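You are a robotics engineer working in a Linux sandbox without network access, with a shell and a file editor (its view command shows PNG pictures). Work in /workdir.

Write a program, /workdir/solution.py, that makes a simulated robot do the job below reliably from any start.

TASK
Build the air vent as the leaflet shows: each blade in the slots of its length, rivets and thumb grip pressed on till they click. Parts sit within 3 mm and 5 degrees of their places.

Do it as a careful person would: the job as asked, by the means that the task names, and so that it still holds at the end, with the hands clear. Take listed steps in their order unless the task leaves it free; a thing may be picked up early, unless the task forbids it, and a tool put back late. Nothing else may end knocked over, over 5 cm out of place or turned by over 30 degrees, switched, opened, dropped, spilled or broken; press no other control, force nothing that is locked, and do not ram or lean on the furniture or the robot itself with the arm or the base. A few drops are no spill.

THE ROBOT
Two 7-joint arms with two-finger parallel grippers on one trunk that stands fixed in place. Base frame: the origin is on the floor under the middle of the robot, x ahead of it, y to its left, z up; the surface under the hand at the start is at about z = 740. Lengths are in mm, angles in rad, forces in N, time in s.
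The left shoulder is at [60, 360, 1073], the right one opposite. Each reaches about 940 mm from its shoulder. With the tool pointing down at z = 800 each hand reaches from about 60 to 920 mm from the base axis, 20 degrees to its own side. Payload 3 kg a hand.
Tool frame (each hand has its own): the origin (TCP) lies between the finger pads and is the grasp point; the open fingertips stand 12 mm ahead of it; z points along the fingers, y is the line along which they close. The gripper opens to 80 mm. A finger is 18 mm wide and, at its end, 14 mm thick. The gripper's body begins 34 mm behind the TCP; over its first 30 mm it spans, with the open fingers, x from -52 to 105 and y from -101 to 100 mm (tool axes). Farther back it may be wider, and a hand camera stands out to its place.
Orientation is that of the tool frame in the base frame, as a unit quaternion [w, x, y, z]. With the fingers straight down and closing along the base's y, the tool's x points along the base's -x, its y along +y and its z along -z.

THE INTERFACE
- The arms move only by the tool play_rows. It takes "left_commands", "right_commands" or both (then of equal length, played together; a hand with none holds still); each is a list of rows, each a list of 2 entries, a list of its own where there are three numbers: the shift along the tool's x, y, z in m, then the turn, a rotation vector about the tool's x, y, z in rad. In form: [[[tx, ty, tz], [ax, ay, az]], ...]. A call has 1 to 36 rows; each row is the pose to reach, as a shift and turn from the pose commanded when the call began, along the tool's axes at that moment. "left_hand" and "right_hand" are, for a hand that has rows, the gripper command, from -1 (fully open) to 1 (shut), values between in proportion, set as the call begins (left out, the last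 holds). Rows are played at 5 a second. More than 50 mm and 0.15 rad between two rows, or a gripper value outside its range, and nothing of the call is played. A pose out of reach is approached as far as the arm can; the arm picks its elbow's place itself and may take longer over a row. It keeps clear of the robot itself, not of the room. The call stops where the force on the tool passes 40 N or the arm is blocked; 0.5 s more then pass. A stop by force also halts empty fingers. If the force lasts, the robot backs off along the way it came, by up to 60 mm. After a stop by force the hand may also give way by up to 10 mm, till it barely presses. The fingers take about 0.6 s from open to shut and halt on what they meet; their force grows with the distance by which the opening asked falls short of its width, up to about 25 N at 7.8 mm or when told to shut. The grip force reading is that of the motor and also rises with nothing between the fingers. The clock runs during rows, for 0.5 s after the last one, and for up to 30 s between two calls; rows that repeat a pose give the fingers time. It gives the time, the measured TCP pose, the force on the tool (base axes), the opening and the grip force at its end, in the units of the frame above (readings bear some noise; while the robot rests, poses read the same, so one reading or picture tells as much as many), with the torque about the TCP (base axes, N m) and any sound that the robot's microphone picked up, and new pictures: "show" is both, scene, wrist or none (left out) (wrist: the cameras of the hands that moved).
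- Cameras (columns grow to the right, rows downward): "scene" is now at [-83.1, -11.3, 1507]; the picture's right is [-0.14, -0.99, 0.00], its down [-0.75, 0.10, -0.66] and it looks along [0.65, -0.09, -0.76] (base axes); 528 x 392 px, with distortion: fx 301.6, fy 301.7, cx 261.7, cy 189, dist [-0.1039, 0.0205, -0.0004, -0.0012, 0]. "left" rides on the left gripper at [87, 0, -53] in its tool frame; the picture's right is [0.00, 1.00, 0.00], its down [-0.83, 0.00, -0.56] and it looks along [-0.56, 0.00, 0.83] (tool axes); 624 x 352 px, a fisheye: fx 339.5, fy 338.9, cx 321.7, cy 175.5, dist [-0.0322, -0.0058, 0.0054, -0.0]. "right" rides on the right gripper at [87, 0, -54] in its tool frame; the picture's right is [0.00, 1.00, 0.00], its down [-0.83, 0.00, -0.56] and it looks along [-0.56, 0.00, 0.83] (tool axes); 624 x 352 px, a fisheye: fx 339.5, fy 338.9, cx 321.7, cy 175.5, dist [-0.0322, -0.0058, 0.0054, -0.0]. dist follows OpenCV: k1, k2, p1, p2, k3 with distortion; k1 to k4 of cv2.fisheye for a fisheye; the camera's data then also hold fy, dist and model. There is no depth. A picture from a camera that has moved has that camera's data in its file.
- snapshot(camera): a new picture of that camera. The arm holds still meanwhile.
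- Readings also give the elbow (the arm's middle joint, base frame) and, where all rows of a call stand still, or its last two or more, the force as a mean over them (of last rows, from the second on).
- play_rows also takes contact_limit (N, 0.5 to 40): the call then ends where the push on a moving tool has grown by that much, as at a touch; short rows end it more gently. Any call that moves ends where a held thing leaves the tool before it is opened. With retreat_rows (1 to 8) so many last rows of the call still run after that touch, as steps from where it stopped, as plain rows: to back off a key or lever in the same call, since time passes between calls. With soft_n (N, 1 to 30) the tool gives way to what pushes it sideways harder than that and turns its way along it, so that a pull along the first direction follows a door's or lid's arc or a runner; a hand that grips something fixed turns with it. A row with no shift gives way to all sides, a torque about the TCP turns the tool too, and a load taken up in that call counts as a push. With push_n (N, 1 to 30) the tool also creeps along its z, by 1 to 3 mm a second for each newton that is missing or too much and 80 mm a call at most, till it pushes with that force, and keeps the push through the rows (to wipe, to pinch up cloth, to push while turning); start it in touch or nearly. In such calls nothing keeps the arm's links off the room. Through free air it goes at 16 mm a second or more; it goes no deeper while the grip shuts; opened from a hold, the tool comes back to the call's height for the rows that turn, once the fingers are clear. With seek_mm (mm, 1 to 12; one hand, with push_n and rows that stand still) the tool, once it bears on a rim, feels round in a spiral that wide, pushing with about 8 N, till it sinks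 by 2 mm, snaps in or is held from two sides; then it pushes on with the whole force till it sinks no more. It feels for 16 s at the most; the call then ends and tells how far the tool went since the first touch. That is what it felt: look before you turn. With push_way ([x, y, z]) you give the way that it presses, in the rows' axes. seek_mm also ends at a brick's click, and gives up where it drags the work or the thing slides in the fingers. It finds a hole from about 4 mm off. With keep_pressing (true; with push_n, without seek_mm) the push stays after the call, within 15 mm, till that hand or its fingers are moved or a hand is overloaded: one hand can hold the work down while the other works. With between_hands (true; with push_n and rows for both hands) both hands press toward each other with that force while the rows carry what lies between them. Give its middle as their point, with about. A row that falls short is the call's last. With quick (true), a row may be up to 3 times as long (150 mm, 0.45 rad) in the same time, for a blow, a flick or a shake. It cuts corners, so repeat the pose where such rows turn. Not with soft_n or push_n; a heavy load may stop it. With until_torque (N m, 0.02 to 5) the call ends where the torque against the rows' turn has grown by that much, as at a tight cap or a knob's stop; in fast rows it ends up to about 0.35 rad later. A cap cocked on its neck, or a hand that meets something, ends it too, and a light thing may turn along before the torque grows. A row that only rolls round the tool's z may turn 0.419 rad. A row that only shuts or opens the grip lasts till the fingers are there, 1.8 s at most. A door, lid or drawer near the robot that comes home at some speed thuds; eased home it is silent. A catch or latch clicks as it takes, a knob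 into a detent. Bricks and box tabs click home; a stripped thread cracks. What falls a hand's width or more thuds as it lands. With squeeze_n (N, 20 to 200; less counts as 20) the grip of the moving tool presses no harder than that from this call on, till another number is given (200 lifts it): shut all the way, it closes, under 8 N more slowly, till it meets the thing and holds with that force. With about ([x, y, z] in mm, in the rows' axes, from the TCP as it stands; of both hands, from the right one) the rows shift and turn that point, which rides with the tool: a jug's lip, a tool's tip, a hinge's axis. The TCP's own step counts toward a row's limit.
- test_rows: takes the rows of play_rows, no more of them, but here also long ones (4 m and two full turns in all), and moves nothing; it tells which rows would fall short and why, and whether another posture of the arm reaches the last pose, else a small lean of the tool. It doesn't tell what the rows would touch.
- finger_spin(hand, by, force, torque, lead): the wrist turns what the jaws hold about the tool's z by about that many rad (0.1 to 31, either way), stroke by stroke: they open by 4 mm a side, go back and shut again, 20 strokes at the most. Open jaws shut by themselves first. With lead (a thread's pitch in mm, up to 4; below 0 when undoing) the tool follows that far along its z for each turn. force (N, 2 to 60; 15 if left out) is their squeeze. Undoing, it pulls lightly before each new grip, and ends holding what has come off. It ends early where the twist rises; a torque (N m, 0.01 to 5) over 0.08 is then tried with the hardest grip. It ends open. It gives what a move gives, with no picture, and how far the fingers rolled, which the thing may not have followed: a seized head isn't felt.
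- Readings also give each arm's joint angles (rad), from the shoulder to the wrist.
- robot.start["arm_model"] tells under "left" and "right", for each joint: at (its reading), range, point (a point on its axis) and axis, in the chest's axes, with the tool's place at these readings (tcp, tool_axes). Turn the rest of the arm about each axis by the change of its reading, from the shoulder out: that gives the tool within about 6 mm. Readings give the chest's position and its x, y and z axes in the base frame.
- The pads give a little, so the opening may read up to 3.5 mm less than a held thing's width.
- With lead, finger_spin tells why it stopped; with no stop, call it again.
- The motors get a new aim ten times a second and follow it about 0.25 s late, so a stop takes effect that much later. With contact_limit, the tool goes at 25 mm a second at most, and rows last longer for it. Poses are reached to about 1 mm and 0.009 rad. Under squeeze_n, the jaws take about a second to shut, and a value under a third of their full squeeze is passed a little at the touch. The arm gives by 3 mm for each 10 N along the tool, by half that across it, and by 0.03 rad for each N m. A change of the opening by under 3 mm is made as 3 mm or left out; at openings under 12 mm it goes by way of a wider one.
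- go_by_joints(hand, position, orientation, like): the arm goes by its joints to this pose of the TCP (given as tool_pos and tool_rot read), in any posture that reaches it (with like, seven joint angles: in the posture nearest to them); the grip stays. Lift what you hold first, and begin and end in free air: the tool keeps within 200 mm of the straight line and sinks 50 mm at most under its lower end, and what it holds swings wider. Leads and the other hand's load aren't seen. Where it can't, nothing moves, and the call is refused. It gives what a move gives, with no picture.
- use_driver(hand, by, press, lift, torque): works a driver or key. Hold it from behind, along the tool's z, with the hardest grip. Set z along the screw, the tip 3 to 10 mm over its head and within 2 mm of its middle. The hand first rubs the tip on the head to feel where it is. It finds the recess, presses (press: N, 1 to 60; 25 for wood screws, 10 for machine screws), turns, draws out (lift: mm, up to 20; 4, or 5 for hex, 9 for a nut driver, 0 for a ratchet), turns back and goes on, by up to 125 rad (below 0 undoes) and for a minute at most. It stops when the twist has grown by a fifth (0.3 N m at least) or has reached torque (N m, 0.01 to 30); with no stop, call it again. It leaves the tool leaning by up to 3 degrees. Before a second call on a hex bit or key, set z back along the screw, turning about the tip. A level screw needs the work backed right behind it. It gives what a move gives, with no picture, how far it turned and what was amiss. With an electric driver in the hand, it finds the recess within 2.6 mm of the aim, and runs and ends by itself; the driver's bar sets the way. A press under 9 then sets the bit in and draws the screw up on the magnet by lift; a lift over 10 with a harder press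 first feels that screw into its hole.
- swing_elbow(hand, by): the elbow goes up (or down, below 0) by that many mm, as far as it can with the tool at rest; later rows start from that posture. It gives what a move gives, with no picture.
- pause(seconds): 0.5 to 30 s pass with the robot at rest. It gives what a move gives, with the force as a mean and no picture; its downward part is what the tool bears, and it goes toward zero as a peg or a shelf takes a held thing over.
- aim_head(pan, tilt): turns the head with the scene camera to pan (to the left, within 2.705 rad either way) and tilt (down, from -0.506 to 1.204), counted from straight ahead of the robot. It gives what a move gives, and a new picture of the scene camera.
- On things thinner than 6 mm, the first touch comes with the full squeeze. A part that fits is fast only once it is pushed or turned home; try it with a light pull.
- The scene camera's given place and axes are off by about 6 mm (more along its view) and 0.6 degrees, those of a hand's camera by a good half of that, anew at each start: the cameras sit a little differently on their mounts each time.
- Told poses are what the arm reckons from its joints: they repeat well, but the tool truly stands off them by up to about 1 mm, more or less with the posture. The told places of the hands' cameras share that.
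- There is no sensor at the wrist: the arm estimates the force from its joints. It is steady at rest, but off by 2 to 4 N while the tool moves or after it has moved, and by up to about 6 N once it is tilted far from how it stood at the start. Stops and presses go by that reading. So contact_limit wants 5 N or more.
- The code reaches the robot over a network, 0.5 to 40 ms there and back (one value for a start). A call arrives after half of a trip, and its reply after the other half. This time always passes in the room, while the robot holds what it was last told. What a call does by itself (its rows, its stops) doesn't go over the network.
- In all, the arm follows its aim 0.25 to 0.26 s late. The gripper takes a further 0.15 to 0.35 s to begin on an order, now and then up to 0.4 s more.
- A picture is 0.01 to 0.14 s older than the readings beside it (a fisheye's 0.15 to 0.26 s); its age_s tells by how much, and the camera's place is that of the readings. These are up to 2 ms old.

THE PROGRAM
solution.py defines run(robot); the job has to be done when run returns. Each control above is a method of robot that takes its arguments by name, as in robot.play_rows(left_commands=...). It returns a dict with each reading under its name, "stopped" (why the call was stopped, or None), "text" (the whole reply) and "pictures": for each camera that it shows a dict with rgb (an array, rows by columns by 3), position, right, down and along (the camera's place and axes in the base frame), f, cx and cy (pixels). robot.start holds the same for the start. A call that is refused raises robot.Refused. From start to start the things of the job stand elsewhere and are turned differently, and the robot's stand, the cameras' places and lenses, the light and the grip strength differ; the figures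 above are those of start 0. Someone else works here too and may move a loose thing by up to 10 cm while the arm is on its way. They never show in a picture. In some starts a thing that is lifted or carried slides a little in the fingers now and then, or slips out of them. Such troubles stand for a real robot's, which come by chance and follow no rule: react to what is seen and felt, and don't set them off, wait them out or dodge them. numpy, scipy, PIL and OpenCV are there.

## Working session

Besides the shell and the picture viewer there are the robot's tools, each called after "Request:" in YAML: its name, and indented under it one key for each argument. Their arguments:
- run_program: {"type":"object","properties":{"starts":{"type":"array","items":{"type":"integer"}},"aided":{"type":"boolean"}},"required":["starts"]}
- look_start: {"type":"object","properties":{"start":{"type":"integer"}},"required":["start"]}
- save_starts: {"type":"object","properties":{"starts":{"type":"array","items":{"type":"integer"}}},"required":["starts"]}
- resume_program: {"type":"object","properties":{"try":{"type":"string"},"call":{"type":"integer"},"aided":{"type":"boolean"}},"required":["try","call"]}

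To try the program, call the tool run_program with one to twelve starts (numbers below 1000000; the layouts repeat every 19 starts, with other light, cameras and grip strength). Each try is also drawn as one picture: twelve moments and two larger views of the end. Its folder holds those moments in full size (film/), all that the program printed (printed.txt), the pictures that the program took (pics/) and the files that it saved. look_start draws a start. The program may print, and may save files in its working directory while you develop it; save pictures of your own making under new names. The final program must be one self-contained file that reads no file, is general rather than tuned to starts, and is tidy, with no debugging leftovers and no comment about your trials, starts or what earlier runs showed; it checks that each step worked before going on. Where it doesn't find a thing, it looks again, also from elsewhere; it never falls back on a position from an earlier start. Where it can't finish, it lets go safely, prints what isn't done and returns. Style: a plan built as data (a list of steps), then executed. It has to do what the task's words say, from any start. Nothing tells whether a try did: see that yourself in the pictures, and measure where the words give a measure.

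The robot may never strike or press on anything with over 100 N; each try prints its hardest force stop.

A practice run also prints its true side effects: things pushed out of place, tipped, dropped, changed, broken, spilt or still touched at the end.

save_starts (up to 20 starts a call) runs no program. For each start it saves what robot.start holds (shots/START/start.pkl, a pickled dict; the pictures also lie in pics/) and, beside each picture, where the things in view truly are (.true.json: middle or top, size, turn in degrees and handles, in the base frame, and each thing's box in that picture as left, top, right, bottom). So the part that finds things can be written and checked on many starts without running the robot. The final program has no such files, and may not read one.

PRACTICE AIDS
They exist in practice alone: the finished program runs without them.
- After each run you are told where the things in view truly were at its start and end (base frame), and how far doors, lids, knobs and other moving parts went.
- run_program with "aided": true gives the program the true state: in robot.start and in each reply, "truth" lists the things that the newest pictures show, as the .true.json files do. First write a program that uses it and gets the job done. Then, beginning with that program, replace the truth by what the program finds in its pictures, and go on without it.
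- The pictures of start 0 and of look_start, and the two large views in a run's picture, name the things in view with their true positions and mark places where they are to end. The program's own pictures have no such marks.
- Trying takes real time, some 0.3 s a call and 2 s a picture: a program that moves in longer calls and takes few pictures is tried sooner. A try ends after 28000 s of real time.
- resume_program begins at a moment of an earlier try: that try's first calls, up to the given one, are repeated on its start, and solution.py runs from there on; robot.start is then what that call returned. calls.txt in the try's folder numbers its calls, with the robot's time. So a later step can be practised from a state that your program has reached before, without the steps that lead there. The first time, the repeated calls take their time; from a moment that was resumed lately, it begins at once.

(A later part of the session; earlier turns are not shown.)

```bash
cd /workdir && cat dev/src/10_geometry* dev/src/20_arm* dev/src/30_shapes*
```

```text
"""Builds the air vent: seven blades, two keeper rails, four push rivets and the thumb grip.

Lengths are in mm, angles in rad; a pose is a 4 x 4 matrix in the base frame.
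"""
import functools
import heapq
import itertools
from dataclasses import dataclass, field, replace

import cv2
import numpy as np
from scipy.optimize import linear_sum_assignment
from scipy.spatial.transform import Rotation

X, Y, Z = np.eye(3)
TABLE = 740.0


class Trouble(Exception):
    """A step did not work out; it may be tried again."""


# ---------------------------------------------------------------- poses

def pose(place=(0, 0, 0), axes=None):
    out = np.eye(4)
    out[:3, 3] = place
    if axes is not None:
        out[:3, :3] = axes
    return out


def shift(x=0.0, y=0.0, z=0.0):
    return pose((x, y, z))


def turn(axis, angle=1.0):
    return pose(axes=Rotation.from_rotvec(np.asarray(axis, float) * angle).as_matrix())


def flat(x, y, z, yaw):
    return shift(x, y, z) @ turn(Z, yaw)


def inverse(t):
    return pose(-t[:3, :3].T @ t[:3, 3], t[:3, :3].T)


def carry(t, points):
    return np.asarray(points, float) @ t[:3, :3].T + t[:3, 3]


def nudge(step):
    """The pose for a shift and a rotation vector."""
    return pose(step[:3], Rotation.from_rotvec(step[3:6]).as_matrix())


def step_between(a, b):
    """Shift and rotation vector from a to b, in a's axes."""
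    d = inverse(a) @ b
    return np.r_[d[:3, 3], Rotation.from_matrix(d[:3, :3]).as_rotvec()]


def apart(a, b):
    """Distance and angle between two poses."""
    step = step_between(a, b)
    return np.linalg.norm(step[:3]), np.linalg.norm(step[3:])


def between(a, b, stride, swing):
    """Poses along the straight way from a to b, b included."""
    step = step_between(a, b)
    count = int(max(1, np.ceil(np.linalg.norm(step[:3]) / stride), np.ceil(np.linalg.norm(step[3:]) / swing)))
    return [a @ nudge(step * (k + 1) / count) for k in range(count)]


def nearest_on(a, b, t):
    """The pose on the straight way from a to b that lies nearest to t."""
    step = step_between(a, b)
    return a @ nudge(step * np.clip(step_between(a, t)[:3] @ step[:3] / (step[:3] @ step[:3] + 1e-9), 0, 1))


def lifted(t, height):
    return shift(z=height) @ t


def bulge(places):
    """How far the places stray from an even way between the first and the last."""
    return np.linalg.norm(places - np.linspace(places[0], places[-1], len(places)), axis=1).max()


def heading(vector):
    return float(np.arctan2(vector[1], vector[0]))


def unit(vector):
    return vector / (np.linalg.norm(vector, axis=-1, keepdims=True) + 1e-12)


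def squared_up(axes):
    u, _, vt = np.linalg.svd(axes)
    return u @ vt


# ---------------------------------------------------------------- clearance

class Blocks:
    """Rounded boxes: poses (..., n, 4, 4), half sizes (n, 3) and radii (n)."""

    def __init__(self, poses, halves, radii):
        self.poses, self.halves, self.radii = poses, halves, radii

    @staticmethod
    def of(*boxes):
        """Each box is (low corner, high corner) or (low corner, high corner, radius)."""
        low, high = (np.array([box[k] for box in boxes], float) for k in (0, 1))
        radii = np.array([box[2] if len(box) > 2 else 0.0 for box in boxes])
        return Blocks(np.array([pose(p) for p in (low + high) / 2]), np.abs(high - low) / 2, radii)

    @staticmethod
    def join(groups):
        lead = np.broadcast_shapes(*(g.poses.shape[:-3] for g in groups))
        poses = [np.broadcast_to(g.poses, lead + g.poses.shape[-3:]) for g in groups]
        return Blocks(np.concatenate(poses, axis=-3), np.vstack([g.halves for g in groups]),
                      np.concatenate([g.radii for g in groups]))

    def at(self, t):
        return Blocks(np.asarray(t)[..., None, :, :] @ self.poses, self.halves, self.radii)

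    def grown(self, margin):
        return Blocks(self.poses, self.halves, self.radii + margin)

    def corners(self):
        signs = np.array(list(itertools.product((-1, 1), repeat=3)))
        return np.array([carry(t, signs * (half + radius)) for t, half, radius in zip(self.poses, self.halves, self.radii)])

    def gap(self, other, limit=30.0):
        """The least distance to the other blocks (below 0: they overlap), told up to limit."""
        lead = np.broadcast_shapes(self.poses.shape[:-3], other.poses.shape[:-3])
        a, b = (np.broadcast_to(g.poses, lead + g.poses.shape[-3:]).reshape(-1, len(g.radii), 4, 4)
                for g in (self, other))
        offset = b[:, None, :, :3, 3] - a[:, :, None, :3, 3]
        inside = np.abs(np.einsum('nijk,njkl->nijl', offset, b[..., :3, :3])) - other.halves
        rough = (np.linalg.norm(np.maximum(inside, 0), axis=-1) - other.radii
                 - (np.linalg.norm(self.halves, axis=1) + self.radii)[:, None])
        n, i, j = np.nonzero(rough < limit)
        axes_a, axes_b, offset = a[n, i, :3, :3].swapaxes(1, 2), b[n, j, :3, :3].swapaxes(1, 2), offset[n, i, j]
        crossed = np.cross(axes_a[:, :, None], axes_b[:, None, :]).reshape(-1, 9, 3)
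        ways = unit(np.concatenate([axes_a, axes_b, crossed, offset[:, None]], axis=1))
        spread = (np.abs(ways @ axes_a.swapaxes(1, 2)) @ self.halves[i, :, None]
                  + np.abs(ways @ axes_b.swapaxes(1, 2)) @ other.halves[j, :, None])
        gaps = (np.abs(ways @ offset[..., None]) - spread)[..., 0]
        gaps[np.linalg.norm(ways, axis=-1) < 0.5] = -np.inf
        least = np.full(len(a), float(limit))
        np.minimum.at(least, n, gaps.max(axis=1) - self.radii[i] - other.radii[j])
        return least.reshape(lead)

    def hide(self, eye, points, slack=0.3):
        """Which points lie behind these blocks as seen from the place eye."""
        axes, offsets = self.poses[:, :3, :3], eye - self.poses[:, :3, 3]
        halves = self.halves + self.radii[:, None]
        rays = unit(points - eye)
        nearest = -rays @ offsets.T
        n, m = np.nonzero((offsets ** 2).sum(axis=1) - np.maximum(nearest, 0) ** 2 < (halves ** 2).sum(axis=1))
        start = np.einsum('mk,mkl->ml', offsets, axes)[m]
        way = np.einsum('nk,nkl->nl', rays[n], axes[m]) + 1e-12
        first, second = (-halves[m] - start) / way, (halves[m] - start) / way
        enter, leave = np.minimum(first, second).max(axis=1), np.maximum(first, second).min(axis=1)
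        hidden = np.zeros(len(points), bool)
        hidden[n[(enter < leave) & (leave > 0) & (enter < np.linalg.norm(points[n] - eye, axis=1) - slack)]] = True
        return hidden


# ---------------------------------------------------------------- the arms

FINGERTIP = 12.4
POINTING_DOWN = turn(Y, np.pi)
CAMERA_MOUNT = pose((86.6, 0, -53.4), squared_up(np.array([[0, -.8264, -.563], [1, 0, 0], [0, -.563, .8264]])))
HAND_BODY = Blocks.join([
    Blocks.of(((-16, -95, -60), (16, 95, -40), 6), ((-20, -92, -92), (20, 92, -60), 11),
              ((-53, -20, -86), (-25, 20, -46)), ((0, 0, -175), (0, 0, -140), 48),
              ((20, -8, -102), (80, 8, -70))),
    Blocks.of(((-15, -15, -28), (15, 15, 1))).at(CAMERA_MOUNT)])
EASY_POSTURE = np.array([0.0, 0.0, 0.25, 2.0, 0.0, 0.9, -0.8])
POSTURE_WEIGHTS = np.array([0.15, 0.15, 1.0, 0.1, 0.25, 0.1, 0.05])


@functools.lru_cache(maxsize=200)
def finger_blocks(opening):
    half = opening / 2
    return Blocks.of(*[box for s in (-1, 1) for box in (
        ((-6, s * half, 9), (6, s * (half + 14), FINGERTIP)),
        ((-9.5, s * half, -5), (9.5, s * (half + 14), 9.5)),
        ((-10, s * (half + 8), -13), (10, s * (half + 20), -5)),
        ((-10.5, s * (half + 8), -36), (10.5, s * (half + 27), -13)))])


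def hand_blocks(opening):
    return Blocks.join([finger_blocks(opening), HAND_BODY])


def tool_pose(place, yaw, pitch=0.0):
    """The fingers point down; at yaw 0 the camera looks ahead, and more pitch raises its view."""
    return pose(place) @ turn(Z, yaw) @ turn(Y, -pitch) @ POINTING_DOWN


def viewing_pose(target, distance, yaw, pitch=0.0):
    """The tool pose that has target in the middle of the hand camera's picture."""
    tool = tool_pose((0, 0, 0), yaw, pitch)
    return pose(np.asarray(target, float) - carry(tool @ CAMERA_MOUNT, distance * Z)) @ tool


class Arm:
    """Kinematics of one arm; every method takes many postures or poses at once."""

    def __init__(self, model, chest):
        self.rest = np.array(model['at'])
        self.low, self.high = np.array(model['range']).T
        self.points = carry(chest, model['point'])
        self.axes = unit(np.array(model['axis']) @ chest[:3, :3].T)
        self.tool = chest @ pose(model['tcp'], squared_up(np.array(model['tool_axes']).T))
        self.shoulder = self.points[0]

    def chain(self, q):
        """Tool poses, and the joints' points and axes, for the postures q (n, 7)."""
        t = np.tile(np.eye(4), (len(q), 1, 1))
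        points, axes = np.empty((2, len(q), 7, 3))
        for k, (point, axis) in enumerate(zip(self.points, self.axes)):
            points[:, k] = t[:, :3, :3] @ point + t[:, :3, 3]
            axes[:, k] = t[:, :3, :3] @ axis
            angle = (q[:, k] - self.rest[k])[:, None, None]
            skew = np.cross(np.eye(3), axis)
            joint = np.tile(np.eye(4), (len(q), 1, 1))
            joint[:, :3, :3] += np.sin(angle) * skew + (1 - np.cos(angle)) * (skew @ skew)
            joint[:, :3, 3] = point - joint[:, :3, :3] @ point
            t = t @ joint
        return t @ self.tool, points, axes

    def follow(self, goals, q, ease=0.0, rounds=8):
        """Postures that reach the goals from q, and which of them do; ease draws them to an easy posture."""
        q = np.array(q, float)
        for k in range(rounds + 1):
            tools, points, axes = self.chain(q)
            error = np.hstack([(goals[:, :3, 3] - tools[:, :3, 3]) / 400, Rotation.from_matrix(
                goals[:, :3, :3] @ tools[:, :3, :3].swapaxes(1, 2)).as_rotvec()])
            if k == rounds:
                break
            jacobian = np.concatenate([np.cross(axes, tools[:, None, :3, 3] - points) / 400, axes], axis=2)
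            solver = jacobian @ np.linalg.inv(jacobian.swapaxes(1, 2) @ jacobian + 2e-4 * np.eye(6))
            wish = (EASY_POSTURE - q) * POSTURE_WEIGHTS
            wish += 3 * (np.maximum(self.low + 0.5 - q, 0) - np.maximum(q - self.high + 0.5, 0))
            wish *= ease if k < rounds - 4 else 0.0
            move = wish + (solver @ (error - np.einsum('nk,nkl->nl', wish, jacobian))[..., None])[..., 0]
            move *= np.minimum(1, 0.4 / (np.abs(move).max(axis=1, keepdims=True) + 1e-9))
            q = np.clip(q + move, self.low, self.high)
        return q, np.linalg.norm(error, axis=1) < 0.003

    def solve(self, goals):
        """Easy postures for the goals, with their room to spare (rad; below 0: out of reach)."""
        goals = np.asarray(goals)
        q = np.tile(EASY_POSTURE, (len(goals), 1))
        q[:, 0] = self.rest[0] + self.axes[0, 2] * (
            np.arctan2(*(goals[:, 1::-1, 3] - self.shoulder[1::-1]).T) - heading(self.tool[:3, 3] - self.shoulder))
        q[:, 2] = 0
        tools, _, axes = self.chain(q)
        twist = Rotation.from_matrix(goals[:, :3, :3] @ tools[:, :3, :3].swapaxes(1, 2)).as_quat()
        roll = 2 * np.arctan2((twist[:, :3] * axes[:, 6]).sum(axis=1), twist[:, 3])
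        q[:, 6] = np.clip(q[:, 6] + (roll + np.pi) % (2 * np.pi) - np.pi, self.low[6], self.high[6])
        q, reached = self.follow(goals, q, ease=0.5, rounds=26)
        return q, np.where(reached, self.room(q), -1.0)

    def room(self, q):
        """How far the postures are from a joint's end or a stretched elbow."""
        return np.minimum(np.minimum(q - self.low, self.high - q).min(axis=1), q[:, 3] - 0.55)

    def links(self, q):
        """Blocks round the upper arm, forearm and wrist."""
        tools, points, axes = self.chain(q)
        ends = [(points[:, 1], points[:, 3], 75), (points[:, 3], points[:, 5], 70),
                (points[:, 5] - 55 * axes[:, 5], points[:, 5] + 55 * axes[:, 5], 52)]
        back = unit(points[:, 6] - tools[:, :3, 3])
        ends.append((points[:, 6] + 70 * back, points[:, 6] + 145 * back, 50))
        poses = np.tile(np.eye(4), (len(q), len(ends), 1, 1))
        for k, (a, b, _) in enumerate(ends):
            along = unit(b - a)
            across = unit(np.cross(along, [0.31, 0.57, 0.76]))
            poses[:, k, :3] = np.stack([along, across, np.cross(along, across), (a + b) / 2], axis=-1)
        halves = np.array([[np.linalg.norm(b[0] - a[0]) / 2, 0, 0] for a, b, _ in ends])
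        return Blocks(poses, halves, np.array([radius for _, _, radius in ends], float))


# ---------------------------------------------------------------- outlines

@dataclass
class Outline:
    """Points on a thing's edges, each with its direction and the normals of the two faces that meet there."""
    points: np.ndarray
    along: np.ndarray
    faces: np.ndarray
    sharp: np.ndarray
    bright: np.ndarray

    @staticmethod
    def edge(a, b, first, second, sharp=True, bright=False, step=2.0, trim=0.9):
        """An edge that is not sharp shows only as a silhouette; bright: the first face is the lighter side."""
        a, b = np.array(a, float), np.array(b, float)
        length = np.linalg.norm(b - a)
        count = max(1, round((length - 2 * trim) / step))
        spots = length / 2 + ((np.arange(count) + 0.5) / count - 0.5) * max(length - 2 * trim, 0)
        along = np.tile(unit(b - a), (count, 1))
        return Outline(a + spots[:, None] * along, along, np.tile(unit(np.array([first, second], float)), (count, 1, 1)),
                       np.full(count, sharp), np.full(count, bright))

    @staticmethod
    def join(pieces):
        return Outline(*(np.concatenate(column) for column in zip(*(vars(piece).values() for piece in pieces))))

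    @staticmethod
    def rim(corners, z, up=1, **style):
        """The border of a level face; its corners run anticlockwise, or clockwise round an opening."""
        return Outline.join([Outline.edge((*a, z), (*b, z), up * Z, (b[1] - a[1], a[0] - b[0], 0), **style)
                             for a, b in zip(corners, [*corners[1:], corners[0]])])

    @staticmethod
    def hole(x, y, z, radius, up=1):
        corners = [(x + radius * np.cos(a), y - radius * np.sin(a)) for a in np.arange(12) * np.pi / 6]
        return Outline.rim(corners, z, up, bright=True)

    @staticmethod
    def prism(corners, low, high, step=2.0):
        pieces = [Outline.rim(corners, high, step=step), Outline.rim(corners, low, -1, step=step)]
        for before, corner, after in zip(*(np.roll(corners, k, axis=0) for k in (1, 0, -1))):
            first, second = (np.cross((*way, 0), Z) for way in (corner - before, after - corner))
            if np.cross(first, second)[2] > 0:
                pieces.append(Outline.edge((*corner, low), (*corner, high), first, second, step=min(step, (high - low) / 8)))
        return Outline.join(pieces)

    @staticmethod
    def bevel(x, y, z, size):
        """The silhouettes of a bevelled top face at the height z."""
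        pieces = []
        for k, (out, side) in enumerate(((x, y), (y, x)) * 2):
            for inset, first in ((0, X), (size, Z)):
                a, b = ((out - inset, s * (side - inset), z - size + inset) for s in (-1, 1))
                pieces.append(Outline.edge(a, b, first, X + Z, False, step=1).at(turn(Z, k * np.pi / 2)))
        return Outline.join(pieces)

    @staticmethod
    def lathe(profile, sides=32):
        """A turned part; the profile lists (radius, z) from the bottom up."""
        normals = unit(np.array([(b[1] - a[1], 0, a[0] - b[0]) for a, b in itertools.pairwise(profile)]))
        half = turn(Z, np.pi / sides)[:3, :3]
        pieces = []
        for (r, z), (r2, z2), normal, following in zip(profile, profile[1:], normals, [*normals[1:], None]):
            if z2 > z:
                pieces.append(Outline.edge((r, 0, z), (r2, 0, z2), half.T @ normal, half @ normal, False, step=1, trim=0.5))
            if following is not None and np.cross(following, normal)[1] > 0:
                pieces.append(Outline.edge((r2, -0.1, z2), (r2, 0.1, z2), normal, following, normal @ following < 0.3))
        return Outline.join([Outline.join(pieces).at(turn(Z, 2 * np.pi * k / sides)) for k in range(sides)])

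    def at(self, t):
        axes = t[:3, :3].T
        return Outline(carry(t, self.points), self.along @ axes, self.faces @ axes, self.sharp, self.bright)

    def bevelled(self, size):
        """The outline with its points in the middles of bevels of that size."""
        return Outline(self.points - size / 2 * self.faces.sum(axis=1), self.along, self.faces, self.sharp, self.bright)

    def only(self, keep):
        return Outline(*(column[keep] for column in vars(self).values()))

    def turned_to(self, eyes):
        """Which points show from the places eyes (..., 3), leaving aside what may hide them."""
        facing = np.einsum('...nk,nfk->...nf', unit(eyes[..., None, :] - self.points), self.faces)
        silhouette = (facing[..., 0] > 0) != (facing[..., 1] > 0)
        crease = self.sharp & (facing.min(axis=-1) > 0.17)
        return np.where(self.bright, facing[..., 0] > 0.05, silhouette | crease)

    def outward(self):
        """The way out of the first face across the edge."""
        first, second = self.faces[:, 0], self.faces[:, 1]
        return unit(second - first * (first * second).sum(axis=1, keepdims=True))


def finger_outline(opening):
    """The edges of the dark pads and of the metal behind them, as the hand's own camera sees them."""
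    pieces = []
    for s in (-1, 1):
        inner, joint, outer = (s * (opening / 2 + depth) for depth in (1.0, 9.02, 13.9))
        front, root, tip = 9.6, -5.4, 8.33
        pieces += [Outline.edge((front, joint, root), (front, joint, tip), X, -s * Y, bright=True, step=1, trim=1.5),
                   Outline.edge((front, joint, root), (-front, joint, root), -Z, -s * Y, bright=True, step=1, trim=2),
                   Outline.edge((front, inner, tip), (front, joint, tip), X, Z, step=1),
                   Outline.edge((9.92, joint, tip), (9.92, outer, tip), X, Z, step=1),
                   Outline.edge((9.92, outer, root), (9.92, outer, tip), X, s * Y, step=1, trim=1.5),
                   Outline.edge((-front, inner, root), (-front, joint, root), -Z, -X, step=1, trim=1.5)]
    return Outline.join(pieces)
```

```bash
cd /workdir && cat dev/src/35_kinds* dev/src/70_ways*
```

```text
# ---------------------------------------------------------------- the things

@dataclass(eq=False)
class Grasp:
    """A tool pose in a thing's frame, the thing's width there, and how much wider the fingers open for it."""
    tool: np.ndarray
    width: float
    spare: float
    cost: float = 0.0


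@dataclass(eq=False)
class Kind:
    """A sort of thing: x runs along it and z points up once it is built in.

    rests are the ways that it can lie on the table, the usual one first; twins turn it into itself.
    """
    name: str
    colour: str
    blocks: Blocks
    outline: Outline
    rests: list
    grasps: list = field(default_factory=list)
    twins: list = field(default_factory=lambda: [np.eye(4), HALF_TURN])

    @property
    def size(self):
        return float(np.abs(self.blocks.corners()).max())


@dataclass(eq=False)
class Thing:
    """local is its pose on its base: another thing, a hand, or None for the table. sure: it was seen from close by."""
    kind: Kind
    local: np.ndarray
    base: object = None
    sure: bool = False

    @property
    def pose(self):
        return self.local if self.base is None else self.base.pose @ self.local

    @property
    def blocks(self):
        return self.kind.blocks.at(self.pose)

    def put(self, place, base):
        self.local, self.base = place if base is None else inverse(base.pose) @ place, base


TAPER = 0.2
SLOT_ROWS = (60, 40, 20, 0, -20, -40, -60)
RACK_ROWS = (-78, -52, -26, 0, 26, 52, 78)
ON_SIDE, UPSIDE_DOWN, HALF_TURN = turn(X, np.pi / 2), turn(X, np.pi), turn(Z, np.pi)
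TILTS = (0, -0.2, 0.2, -0.42, 0.42)


def resting(height, tip=np.eye(4)):
    return shift(z=TABLE + height) @ tip


def oblong(x, y):
    return np.array([(x, -y), (x, y), (-x, y), (-x, -y)], float)


def mirrored(half):
    """A closed profile from its right half, listed from the bottom up."""
    return np.array([*half, *((-x, y) for x, y in reversed(half))], float)


def column(radius, low, high):
    across, wide = radius * np.cos(np.pi / 8), radius * np.sin(np.pi / 8)
    slab = Blocks.of(((-across, -wide, low), (across, wide, high)))
    return Blocks.join([slab.at(turn(Z, k * np.pi / 4)) for k in range(4)])


def pinches(faces, width, bite, spare, offsets=(0,), tilts=TILTS, cost=0.0):
    """Grasps that reach bite deep past a face (a pose with z out of it and y across it); the first offset is best."""
    return [Grasp(face @ tool_pose((offset, 0, 4 + 8.4 * np.cos(tilt) + 5.5 * abs(np.sin(tilt)) - bite), 0, tilt),
                  width, spare, cost + abs(offset - offsets[0]) / 50 + 2 * abs(tilt))
            for face in faces for offset in offsets for tilt in tilts]


def both_ways(face):
    return [face, face @ HALF_TURN]


def blade_length(row):
    return round(161 + 2 * TAPER * row)


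def on_side_bar(side, y, z=0.0):
    """A pose on the middle line of one of the frame's two slotted bars, with x along the bar."""
    return flat(side * (81 + TAPER * y), y, z, np.arctan2(1, side * TAPER))


def frame_kind():
    def trapezium(x, y):
        return mirrored([(x - TAPER * y, -y), (x + TAPER * y, y)])

    slots = [(x + TAPER * row, row + y) for row in SLOT_ROWS[::-1]
             for x, y in ((71.54, -2.3), (81.1, -2.3), (81.1, 2.3), (72.46, 2.3))]
    opening = mirrored([(72 - 76 * TAPER, -76), *slots, (72 + 76 * TAPER, 76)])[::-1]
    outline = Outline.join([Outline.rim(opening, 0, bright=True, trim=1.5, step=2.5),
                            Outline.rim(trapezium(90.2, 83.1), 0, bright=True, trim=3, step=3),
                            Outline.rim(trapezium(96.3, 89.4), -12.2, bright=True, trim=3, step=3),
                            *(Outline.hole(*on_side_bar(s, y)[:2, 3], 0, 2.87) for s in (-1, 1) for y in (-74, 74))])
    bar = Blocks.of(((-83, -8.8, -14), (83, 8.8, 0)), ((-88, -15, -14), (88, 15, -12.3)))
    ends = Blocks.of(((-105, 76, -14), (105, 83, 0)), ((-73, -83, -14), (73, -76, 0)))
    pins = [Blocks.of(((-2, -2, 0), (2, 2, 6))).at(on_side_bar(s, y)) for s in (-1, 1) for y in (-30, 30)]
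    blocks = Blocks.join([bar.at(on_side_bar(-1, 0)), bar.at(on_side_bar(1, 0)), ends, *pins])
    grasps = [*pinches([*both_ways(shift(y=79.5)), *both_ways(shift(y=-79.5))], 7, 8, 8, tilts=(0,)),
              *pinches([*both_ways(on_side_bar(-1, 10)), *both_ways(on_side_bar(1, 10))], 17.8, 8, 8, tilts=(0,))]
    return Kind('frame', 'pale', blocks, outline, [resting(14)], grasps, [np.eye(4)])


def blade_kind(row):
    silver = row == 0
    end = blade_length(row) / 2
    body = end - 11
    nub = [(17.5, 10), (17.5, 13), (13.5, 13), (13.5, 10)] if silver else []
    profile = mirrored([(body - 1.2, -10), (body, -8.8), (body, -5.5), (end, -5.5), (end, 1.5), (body, 1.5), (body, 8.8),
                        (body - 1.2, 10), *nub])
    boxes = [((-body, -2, -10), (body, 2, 10)), ((-end, -2, -5.5), (end, 2, 1.5))]
    boxes += [((s * 13.5, -2, 10), (s * 17.5, 2, 13)) for s in (-1, 1) if silver]
    grasps = [*pinches([shift(z=10)], 4, 7.3, 8, (min(68 - end, 0), 20, 35 - end, end - 35)),
              *pinches(both_ways(ON_SIDE @ shift(z=2)), 20, 3.2, 10, (-42, 42), (0, -0.2), cost=1)]
    outline = Outline.prism(profile, -2, 2, step=1.5).at(ON_SIDE)
    across = np.abs(outline.along[:, 1]) > 0.5
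    outline = Outline.join([outline.only(across), outline.only(~across).bevelled(0.6)])
    return Kind(f'{"silver" if silver else "black"} {blade_length(row)} mm blade', 'pale' if silver else 'black',
                Blocks.of(*boxes), outline, [resting(2, ON_SIDE)], grasps)


def rail_kind():
    holes = [Outline.hole(x, 0, up * 4.5, 3.0, up) for x in (-75.5, -30.6, 30.6, 75.5) for up in (-1, 1)]
    grasps = [*pinches([shift(z=4.5)], 16, 4.3, 10, (0, -25, 25, -50, 50)),
              *pinches([ON_SIDE @ shift(z=8)], 9, 8, 10, (-45, 45), (0, -0.2), cost=1)]
    return Kind('keeper rail', 'pale', Blocks.of(((-83, -8, -4.5), (83, 8, 4.5))),
                Outline.join([Outline.prism(oblong(83, 8), -4.5, 4.5), *holes]), [resting(4.5), resting(8, ON_SIDE)],
                grasps, [np.eye(4), HALF_TURN, UPSIDE_DOWN, UPSIDE_DOWN @ HALF_TURN])


def rivet_kind():
    profile = [(0, -19), (1.3, -19), (2.7, -16.6), (2.7, -5), (6.5, -5), (6.5, 3.4), (5.1, 5), (0, 5)]
    grasps = [*pinches([shift(z=5)], 13, 7.8, 8),
              *pinches(both_ways(shift(z=-15.3) @ turn(Y, np.pi / 2) @ shift(z=2.7)), 5.4, 7.5, 12, tilts=(0,)),
              *pinches([shift(z=-15.3) @ turn(Y, np.pi / 2) @ shift(z=2.7) @ HALF_TURN], 5.4, 7.5, 12, (-2,), (-0.3, 0.3)),
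              *pinches(both_ways(turn(Y, np.pi / 2) @ shift(z=6.5)), 13, 11.3, 10, cost=0.5),
              *pinches([UPSIDE_DOWN @ shift(z=19)], 5.4, 11, 10, tilts=(0,))]
    return Kind('rivet', 'pale', Blocks.join([column(6.5, -5, 5), column(2.7, -18, -5)]), Outline.lathe(profile),
                [resting(6.5, ON_SIDE), resting(5, UPSIDE_DOWN)], grasps, [turn(Z, k * np.pi / 12) for k in range(24)])


def grip_kind():
    profile = mirrored([(2.2, -1), (2.2, -7), (3.2, -8), (6.5, -8), (6.5, 6.8)])
    sides = Outline.prism(profile, -13, 13, step=1).at(turn(Z, np.pi / 2) @ ON_SIDE)
    outline = Outline.join([sides.only(sides.points[:, 2] < 6.7), Outline.bevel(13, 6.5, 8, 1.2)])
    blocks = Blocks.of(((-13, -6.5, -1), (13, 6.5, 6.8)), ((-11.8, -5.3, 6.8), (11.8, 5.3, 8)),
                       *(((-13, s * 2.4, -8), (13, s * 6.5, -1)) for s in (-1, 1)))
    across = turn(Z, np.pi / 2)
    grasps = [*pinches([shift(z=8)], 13, 7.3, 8),
              *pinches(both_ways(ON_SIDE @ shift(z=6.5) @ across), 26, 10, 12),
              *pinches([UPSIDE_DOWN @ shift(z=8) @ across], 26, 10, 12, tilts=(0,)),
              *pinches(both_ways(turn(Y, np.pi / 2) @ shift(z=13)), 13, 10, 10, tilts=(0,), cost=1)]
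    rests = [resting(6.5, ON_SIDE), resting(8), resting(8, UPSIDE_DOWN), resting(13, turn(Y, np.pi / 2))]
    return Kind('thumb grip', 'red', blocks, outline, rests, grasps)


def rack_kind():
    combs = [((s * 39, -88, 8), (s * 51, 88, 16)) for s in (-1, 1)]
    return Kind('blade rack', 'wood', Blocks.of(((-60, -93, 0), (60, 93, 8)), *combs),
                Outline.prism(oblong(60, 93), 0, 8), [resting(0)])


def stand_kind():
    return Kind('rivet stand', 'wood', Blocks.of(((-72, -20, 0), (72, 20, 20))), Outline.prism(oblong(72, 20), 0, 20),
                [resting(0)])


def leaflet_kind():
    lean = turn(Y, -np.pi / 3)
    sheet = Outline.rim(oblong(149.7, 208.2) + (149.7, 0), 0, bright=True, step=5, trim=5).at(lean)
    blocks = Blocks.join([Blocks.of(((0, -210, -8), (302, 210, 0))).at(lean),
                          Blocks.of(((0, -212, -9), (185, 212, -2)))])
    return Kind('leaflet', 'pale', blocks, sheet, [resting(8.8)])


FRAME, RAIL, RIVET, GRIP = frame_kind(), rail_kind(), rivet_kind(), grip_kind()
RACK, STAND, LEAFLET = rack_kind(), stand_kind(), leaflet_kind()
BLADES = {row: blade_kind(row) for row in SLOT_ROWS}


# ---------------------------------------------------------------- choosing grasps

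LETTING_GO = 2.4
HANDOVER_COST, PUT_DOWN_COST = 3.0, 9.0


@dataclass(eq=False)
class Hold:
    """A way for a hand to have a thing at some place; joints is the arm's posture on the way there."""
    cost: float
    hand: Hand
    grasp: Grasp
    tool: np.ndarray
    joints: np.ndarray


def cheapest(options):
    return min(options, key=lambda option: option.cost, default=None)


def present_grasp(hand):
    return replace(hand.grasp, tool=inverse(hand.load.local), cost=0.0)


def holds(bench, hand, thing, place, grasps, spare=None, margin=5.0):
    """The ways in which the hand can come down to have the thing at that place by one of the grasps."""
    pairs = [(grasp, place @ twin @ grasp.tool) for grasp in grasps for twin in thing.kind.twins]
    pairs = [(grasp, tool) for grasp, tool in pairs if tool[2, 2] < -0.6 and abs(tool[2, 1]) < 0.45]
    obstacles = bench.obstacles([thing])
    pairs = [(grasp, tool) for grasp, tool in pairs
             if finger_blocks(grasp.width + (grasp.spare if spare is None else spare)).at(tool).gap(obstacles, 1) > 0]
    if not pairs:
        return []
    tools = np.array([tool for _, tool in pairs])
    low, room = hand.arm.solve(tools)
    high, reached = hand.arm.follow(lifted(tools, HOVER), low)
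    room = np.minimum(room, hand.arm.room(high))
    gaps = np.minimum(*(Blocks.join([HAND_BODY.at(lifted(tools, up)), hand.arm.links(joints)]).gap(obstacles)
                        for up, joints in ((0, low), (HOVER, high))))
    costs = 3 * np.maximum(0.35 - room, 0) + 0.06 * np.maximum(20 - gaps, 0) + 3 * np.abs(tools[:, 2, 1])
    return [Hold(grasp.cost + costs[k] + 0.03 * np.abs(high[k] - EASY_POSTURE).sum(), hand, grasp, tool, high[k])
            for k, (grasp, tool) in enumerate(pairs) if reached[k] and room[k] > 0.06 and gaps[k] > margin]


@functools.lru_cache(maxsize=2000)
def meetings(kind, given, taken):
    """Costs and tool poses, in the thing's frame, by which a second hand can take it while the first still has it."""
    def sweep(tools, blocks):
        return Blocks.join([blocks.at(tools @ shift(z=-back)) for back in (0, 8, 20, HOVER)])

    tools = np.array([twin @ taken.tool for twin in kind.twins])
    fingers = [Blocks.join([finger_blocks(grasp.width), finger_blocks(grasp.width + grasp.spare)])
               for grasp in (given, taken)]
    gaps = []
    for first, second in itertools.product((fingers[0], HAND_BODY), (fingers[1], HAND_BODY)):
        gap = np.minimum(sweep(tools, second).gap(first.at(given.tool)), second.at(tools).gap(sweep(given.tool, first)))
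        gaps.append(gap / (6.0 if HAND_BODY in (first, second) else 1.5))
    gaps = np.min(gaps, axis=0)
    skew = np.abs(tools[:, :3, 1] @ given.tool[:3, 1])
    return [(2 / gap + 0.3 * (1 - parallel), tool) for gap, parallel, tool in zip(gaps, skew, tools) if gap > 1]


def handovers(kind, given, finals):
    """Costs, grasps and tool poses for taking a thing from the other hand, so that one of the final holds follows."""
    best = {hold.grasp: hold.cost for hold in sorted(finals, key=lambda hold: -hold.cost)}
    return sorted(((HANDOVER_COST + best[grasp] + cost, grasp, tool) for grasp in best
                   for cost, tool in meetings(kind, given, grasp)), key=lambda option: option[0])


def best_pick(bench, thing, finals):
    """The hold to pick the thing up by: best one that fits its seat, else one to hand it over or move it by."""
    picks = [hold for hand in bench.free_hands for hold in holds(bench, hand, thing, thing.pose, thing.kind.grasps)]
    for pick in picks:
        pick.cost += min((hold.cost for hold in finals[pick.hand] if hold.grasp is pick.grasp), default=PUT_DOWN_COST)
    if picks and cheapest(picks).cost > HANDOVER_COST + 1:
        for pick in picks:
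            if pick.cost > PUT_DOWN_COST:
                onward = handovers(thing.kind, pick.grasp, finals[bench.other(pick.hand)])
                pick.cost += min(onward[0][0] - PUT_DOWN_COST, -0.5) if onward else 0
    return cheapest(picks)


def free_spots(bench, leave, xs, ys):
    """Places on the table, the roomiest first, with how far each is from the nearest thing."""
    places = np.array([shift(x, y, TABLE + 8) for x in xs for y in ys])
    inside = np.all((places[:, :2, 3] > bench.ends[0] + 110) & (places[:, :2, 3] < bench.ends[1] - 110), axis=1)
    room = Blocks.of(((0, 0, 0), (0, 0, 0))).at(places).gap(Blocks.join(bench.lying(leave)), 130)
    order = np.argsort(np.linalg.norm(places[:, :2, 3] - (480, 0), axis=1) / 8 - room)
    return [(places[k, :2, 3], room[k]) for k in order if inside[k]]


def meeting_place(bench, giver, options):
    """Where to hand the giver's load over, low over free table: a hold for each hand, the taker's before it closes in."""
    taker, load = bench.other(giver), giver.load
    spots_ = free_spots(bench, [], np.arange(360, 661, 50), np.arange(-250, 251, 50))[:10]
    obstacles, given = bench.obstacles(), inverse(load.local)
    for _, grasp, taken in options[:6]:
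        across = unit(taken[:3, 2] - given[:3, 2])
        up = unit(np.cross(across, np.cross(-given[:3, 2] - taken[:3, 2] + 0.05 * given[:3, 0], across)))
        between_hands = pose(given[:3, 3], np.array([np.cross(across, up), across, up]).T)
        for height in (805, 835, 870, 920):
            ways = [(spot, room, yaw) for spot, room in spots_ for yaw in (0, -0.45, 0.45, -0.9, 0.9)]
            places = np.array([flat(*spot, height, yaw + np.pi * (giver.side == 'right')) for spot, _, yaw in ways])
            places = places @ inverse(between_hands)
            tools = [places @ given, places @ taken, places @ taken @ shift(z=-HOVER), places @ given @ shift(z=-HOVER)]
            hands = (giver, taker, taker, giver)
            blocks = (giver.blocks(), hand_blocks(grasp.width + grasp.spare), hand_blocks(WIDE_OPEN), hand_blocks(40))
            gaps = np.min([b.at(tool).gap(obstacles) for b, tool in zip(blocks, tools)], axis=0)
            if gaps.max() < TRAVEL_GAP + 2:
                continue
            joints, rooms = zip(*(hand.arm.solve(tool) for hand, tool in zip(hands, tools)))
            links = [hand.arm.links(posture) for hand, posture in zip(hands, joints)]
            gaps = np.min([gaps, *(link.gap(obstacles) for link in links),
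                           links[0].gap(Blocks.join([links[1], HAND_BODY.at(tools[1])])),
                           links[1].gap(HAND_BODY.at(tools[0]))], axis=0)
            room = np.min(rooms, axis=0)
            costs = np.array([0.2 * abs(yaw) - free / 100 for _, free, yaw in ways]) + 3 * np.maximum(0.4 - room, 0)
            costs[(gaps < TRAVEL_GAP + 2) | (room < 0.12)] = np.inf
            k = costs.argmin()
            if np.isfinite(costs[k]):
                return Hold(0, giver, giver.grasp, tools[0][k], joints[0][k]), Hold(0, taker, grasp, taken, joints[2][k])
    return None


def resting_place(bench, hand, finals):
    """A hold by which the hand can lay its load down so that it can be taken up in a better way."""
    load, grasp = hand.load, present_grasp(hand)
    held, best = load.local, None
    hand.load = None
    for spot, _ in free_spots(bench, [], np.arange(360, 661, 50), np.arange(-350, 351, 50))[:8]:
        for rest, yaw in itertools.product(load.kind.rests, np.arange(8) * np.pi / 4):
            load.put(flat(*spot, 0, yaw) @ rest, None)
            if load.blocks.gap(Blocks.join(bench.lying([load]))) < 25:
                continue
            hold = cheapest(holds(bench, hand, load, lifted(load.pose, 1.5), [grasp]))
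            pick = hold and best_pick(bench, load, finals)
            if pick and pick.cost + hold.cost < (best.cost if best else PUT_DOWN_COST):
                best = Hold(pick.cost + hold.cost, hand, grasp, hold.tool, hold.joints)
        if best:
            break
    hand.load, load.local, load.base = load, held, hand
    return best
```

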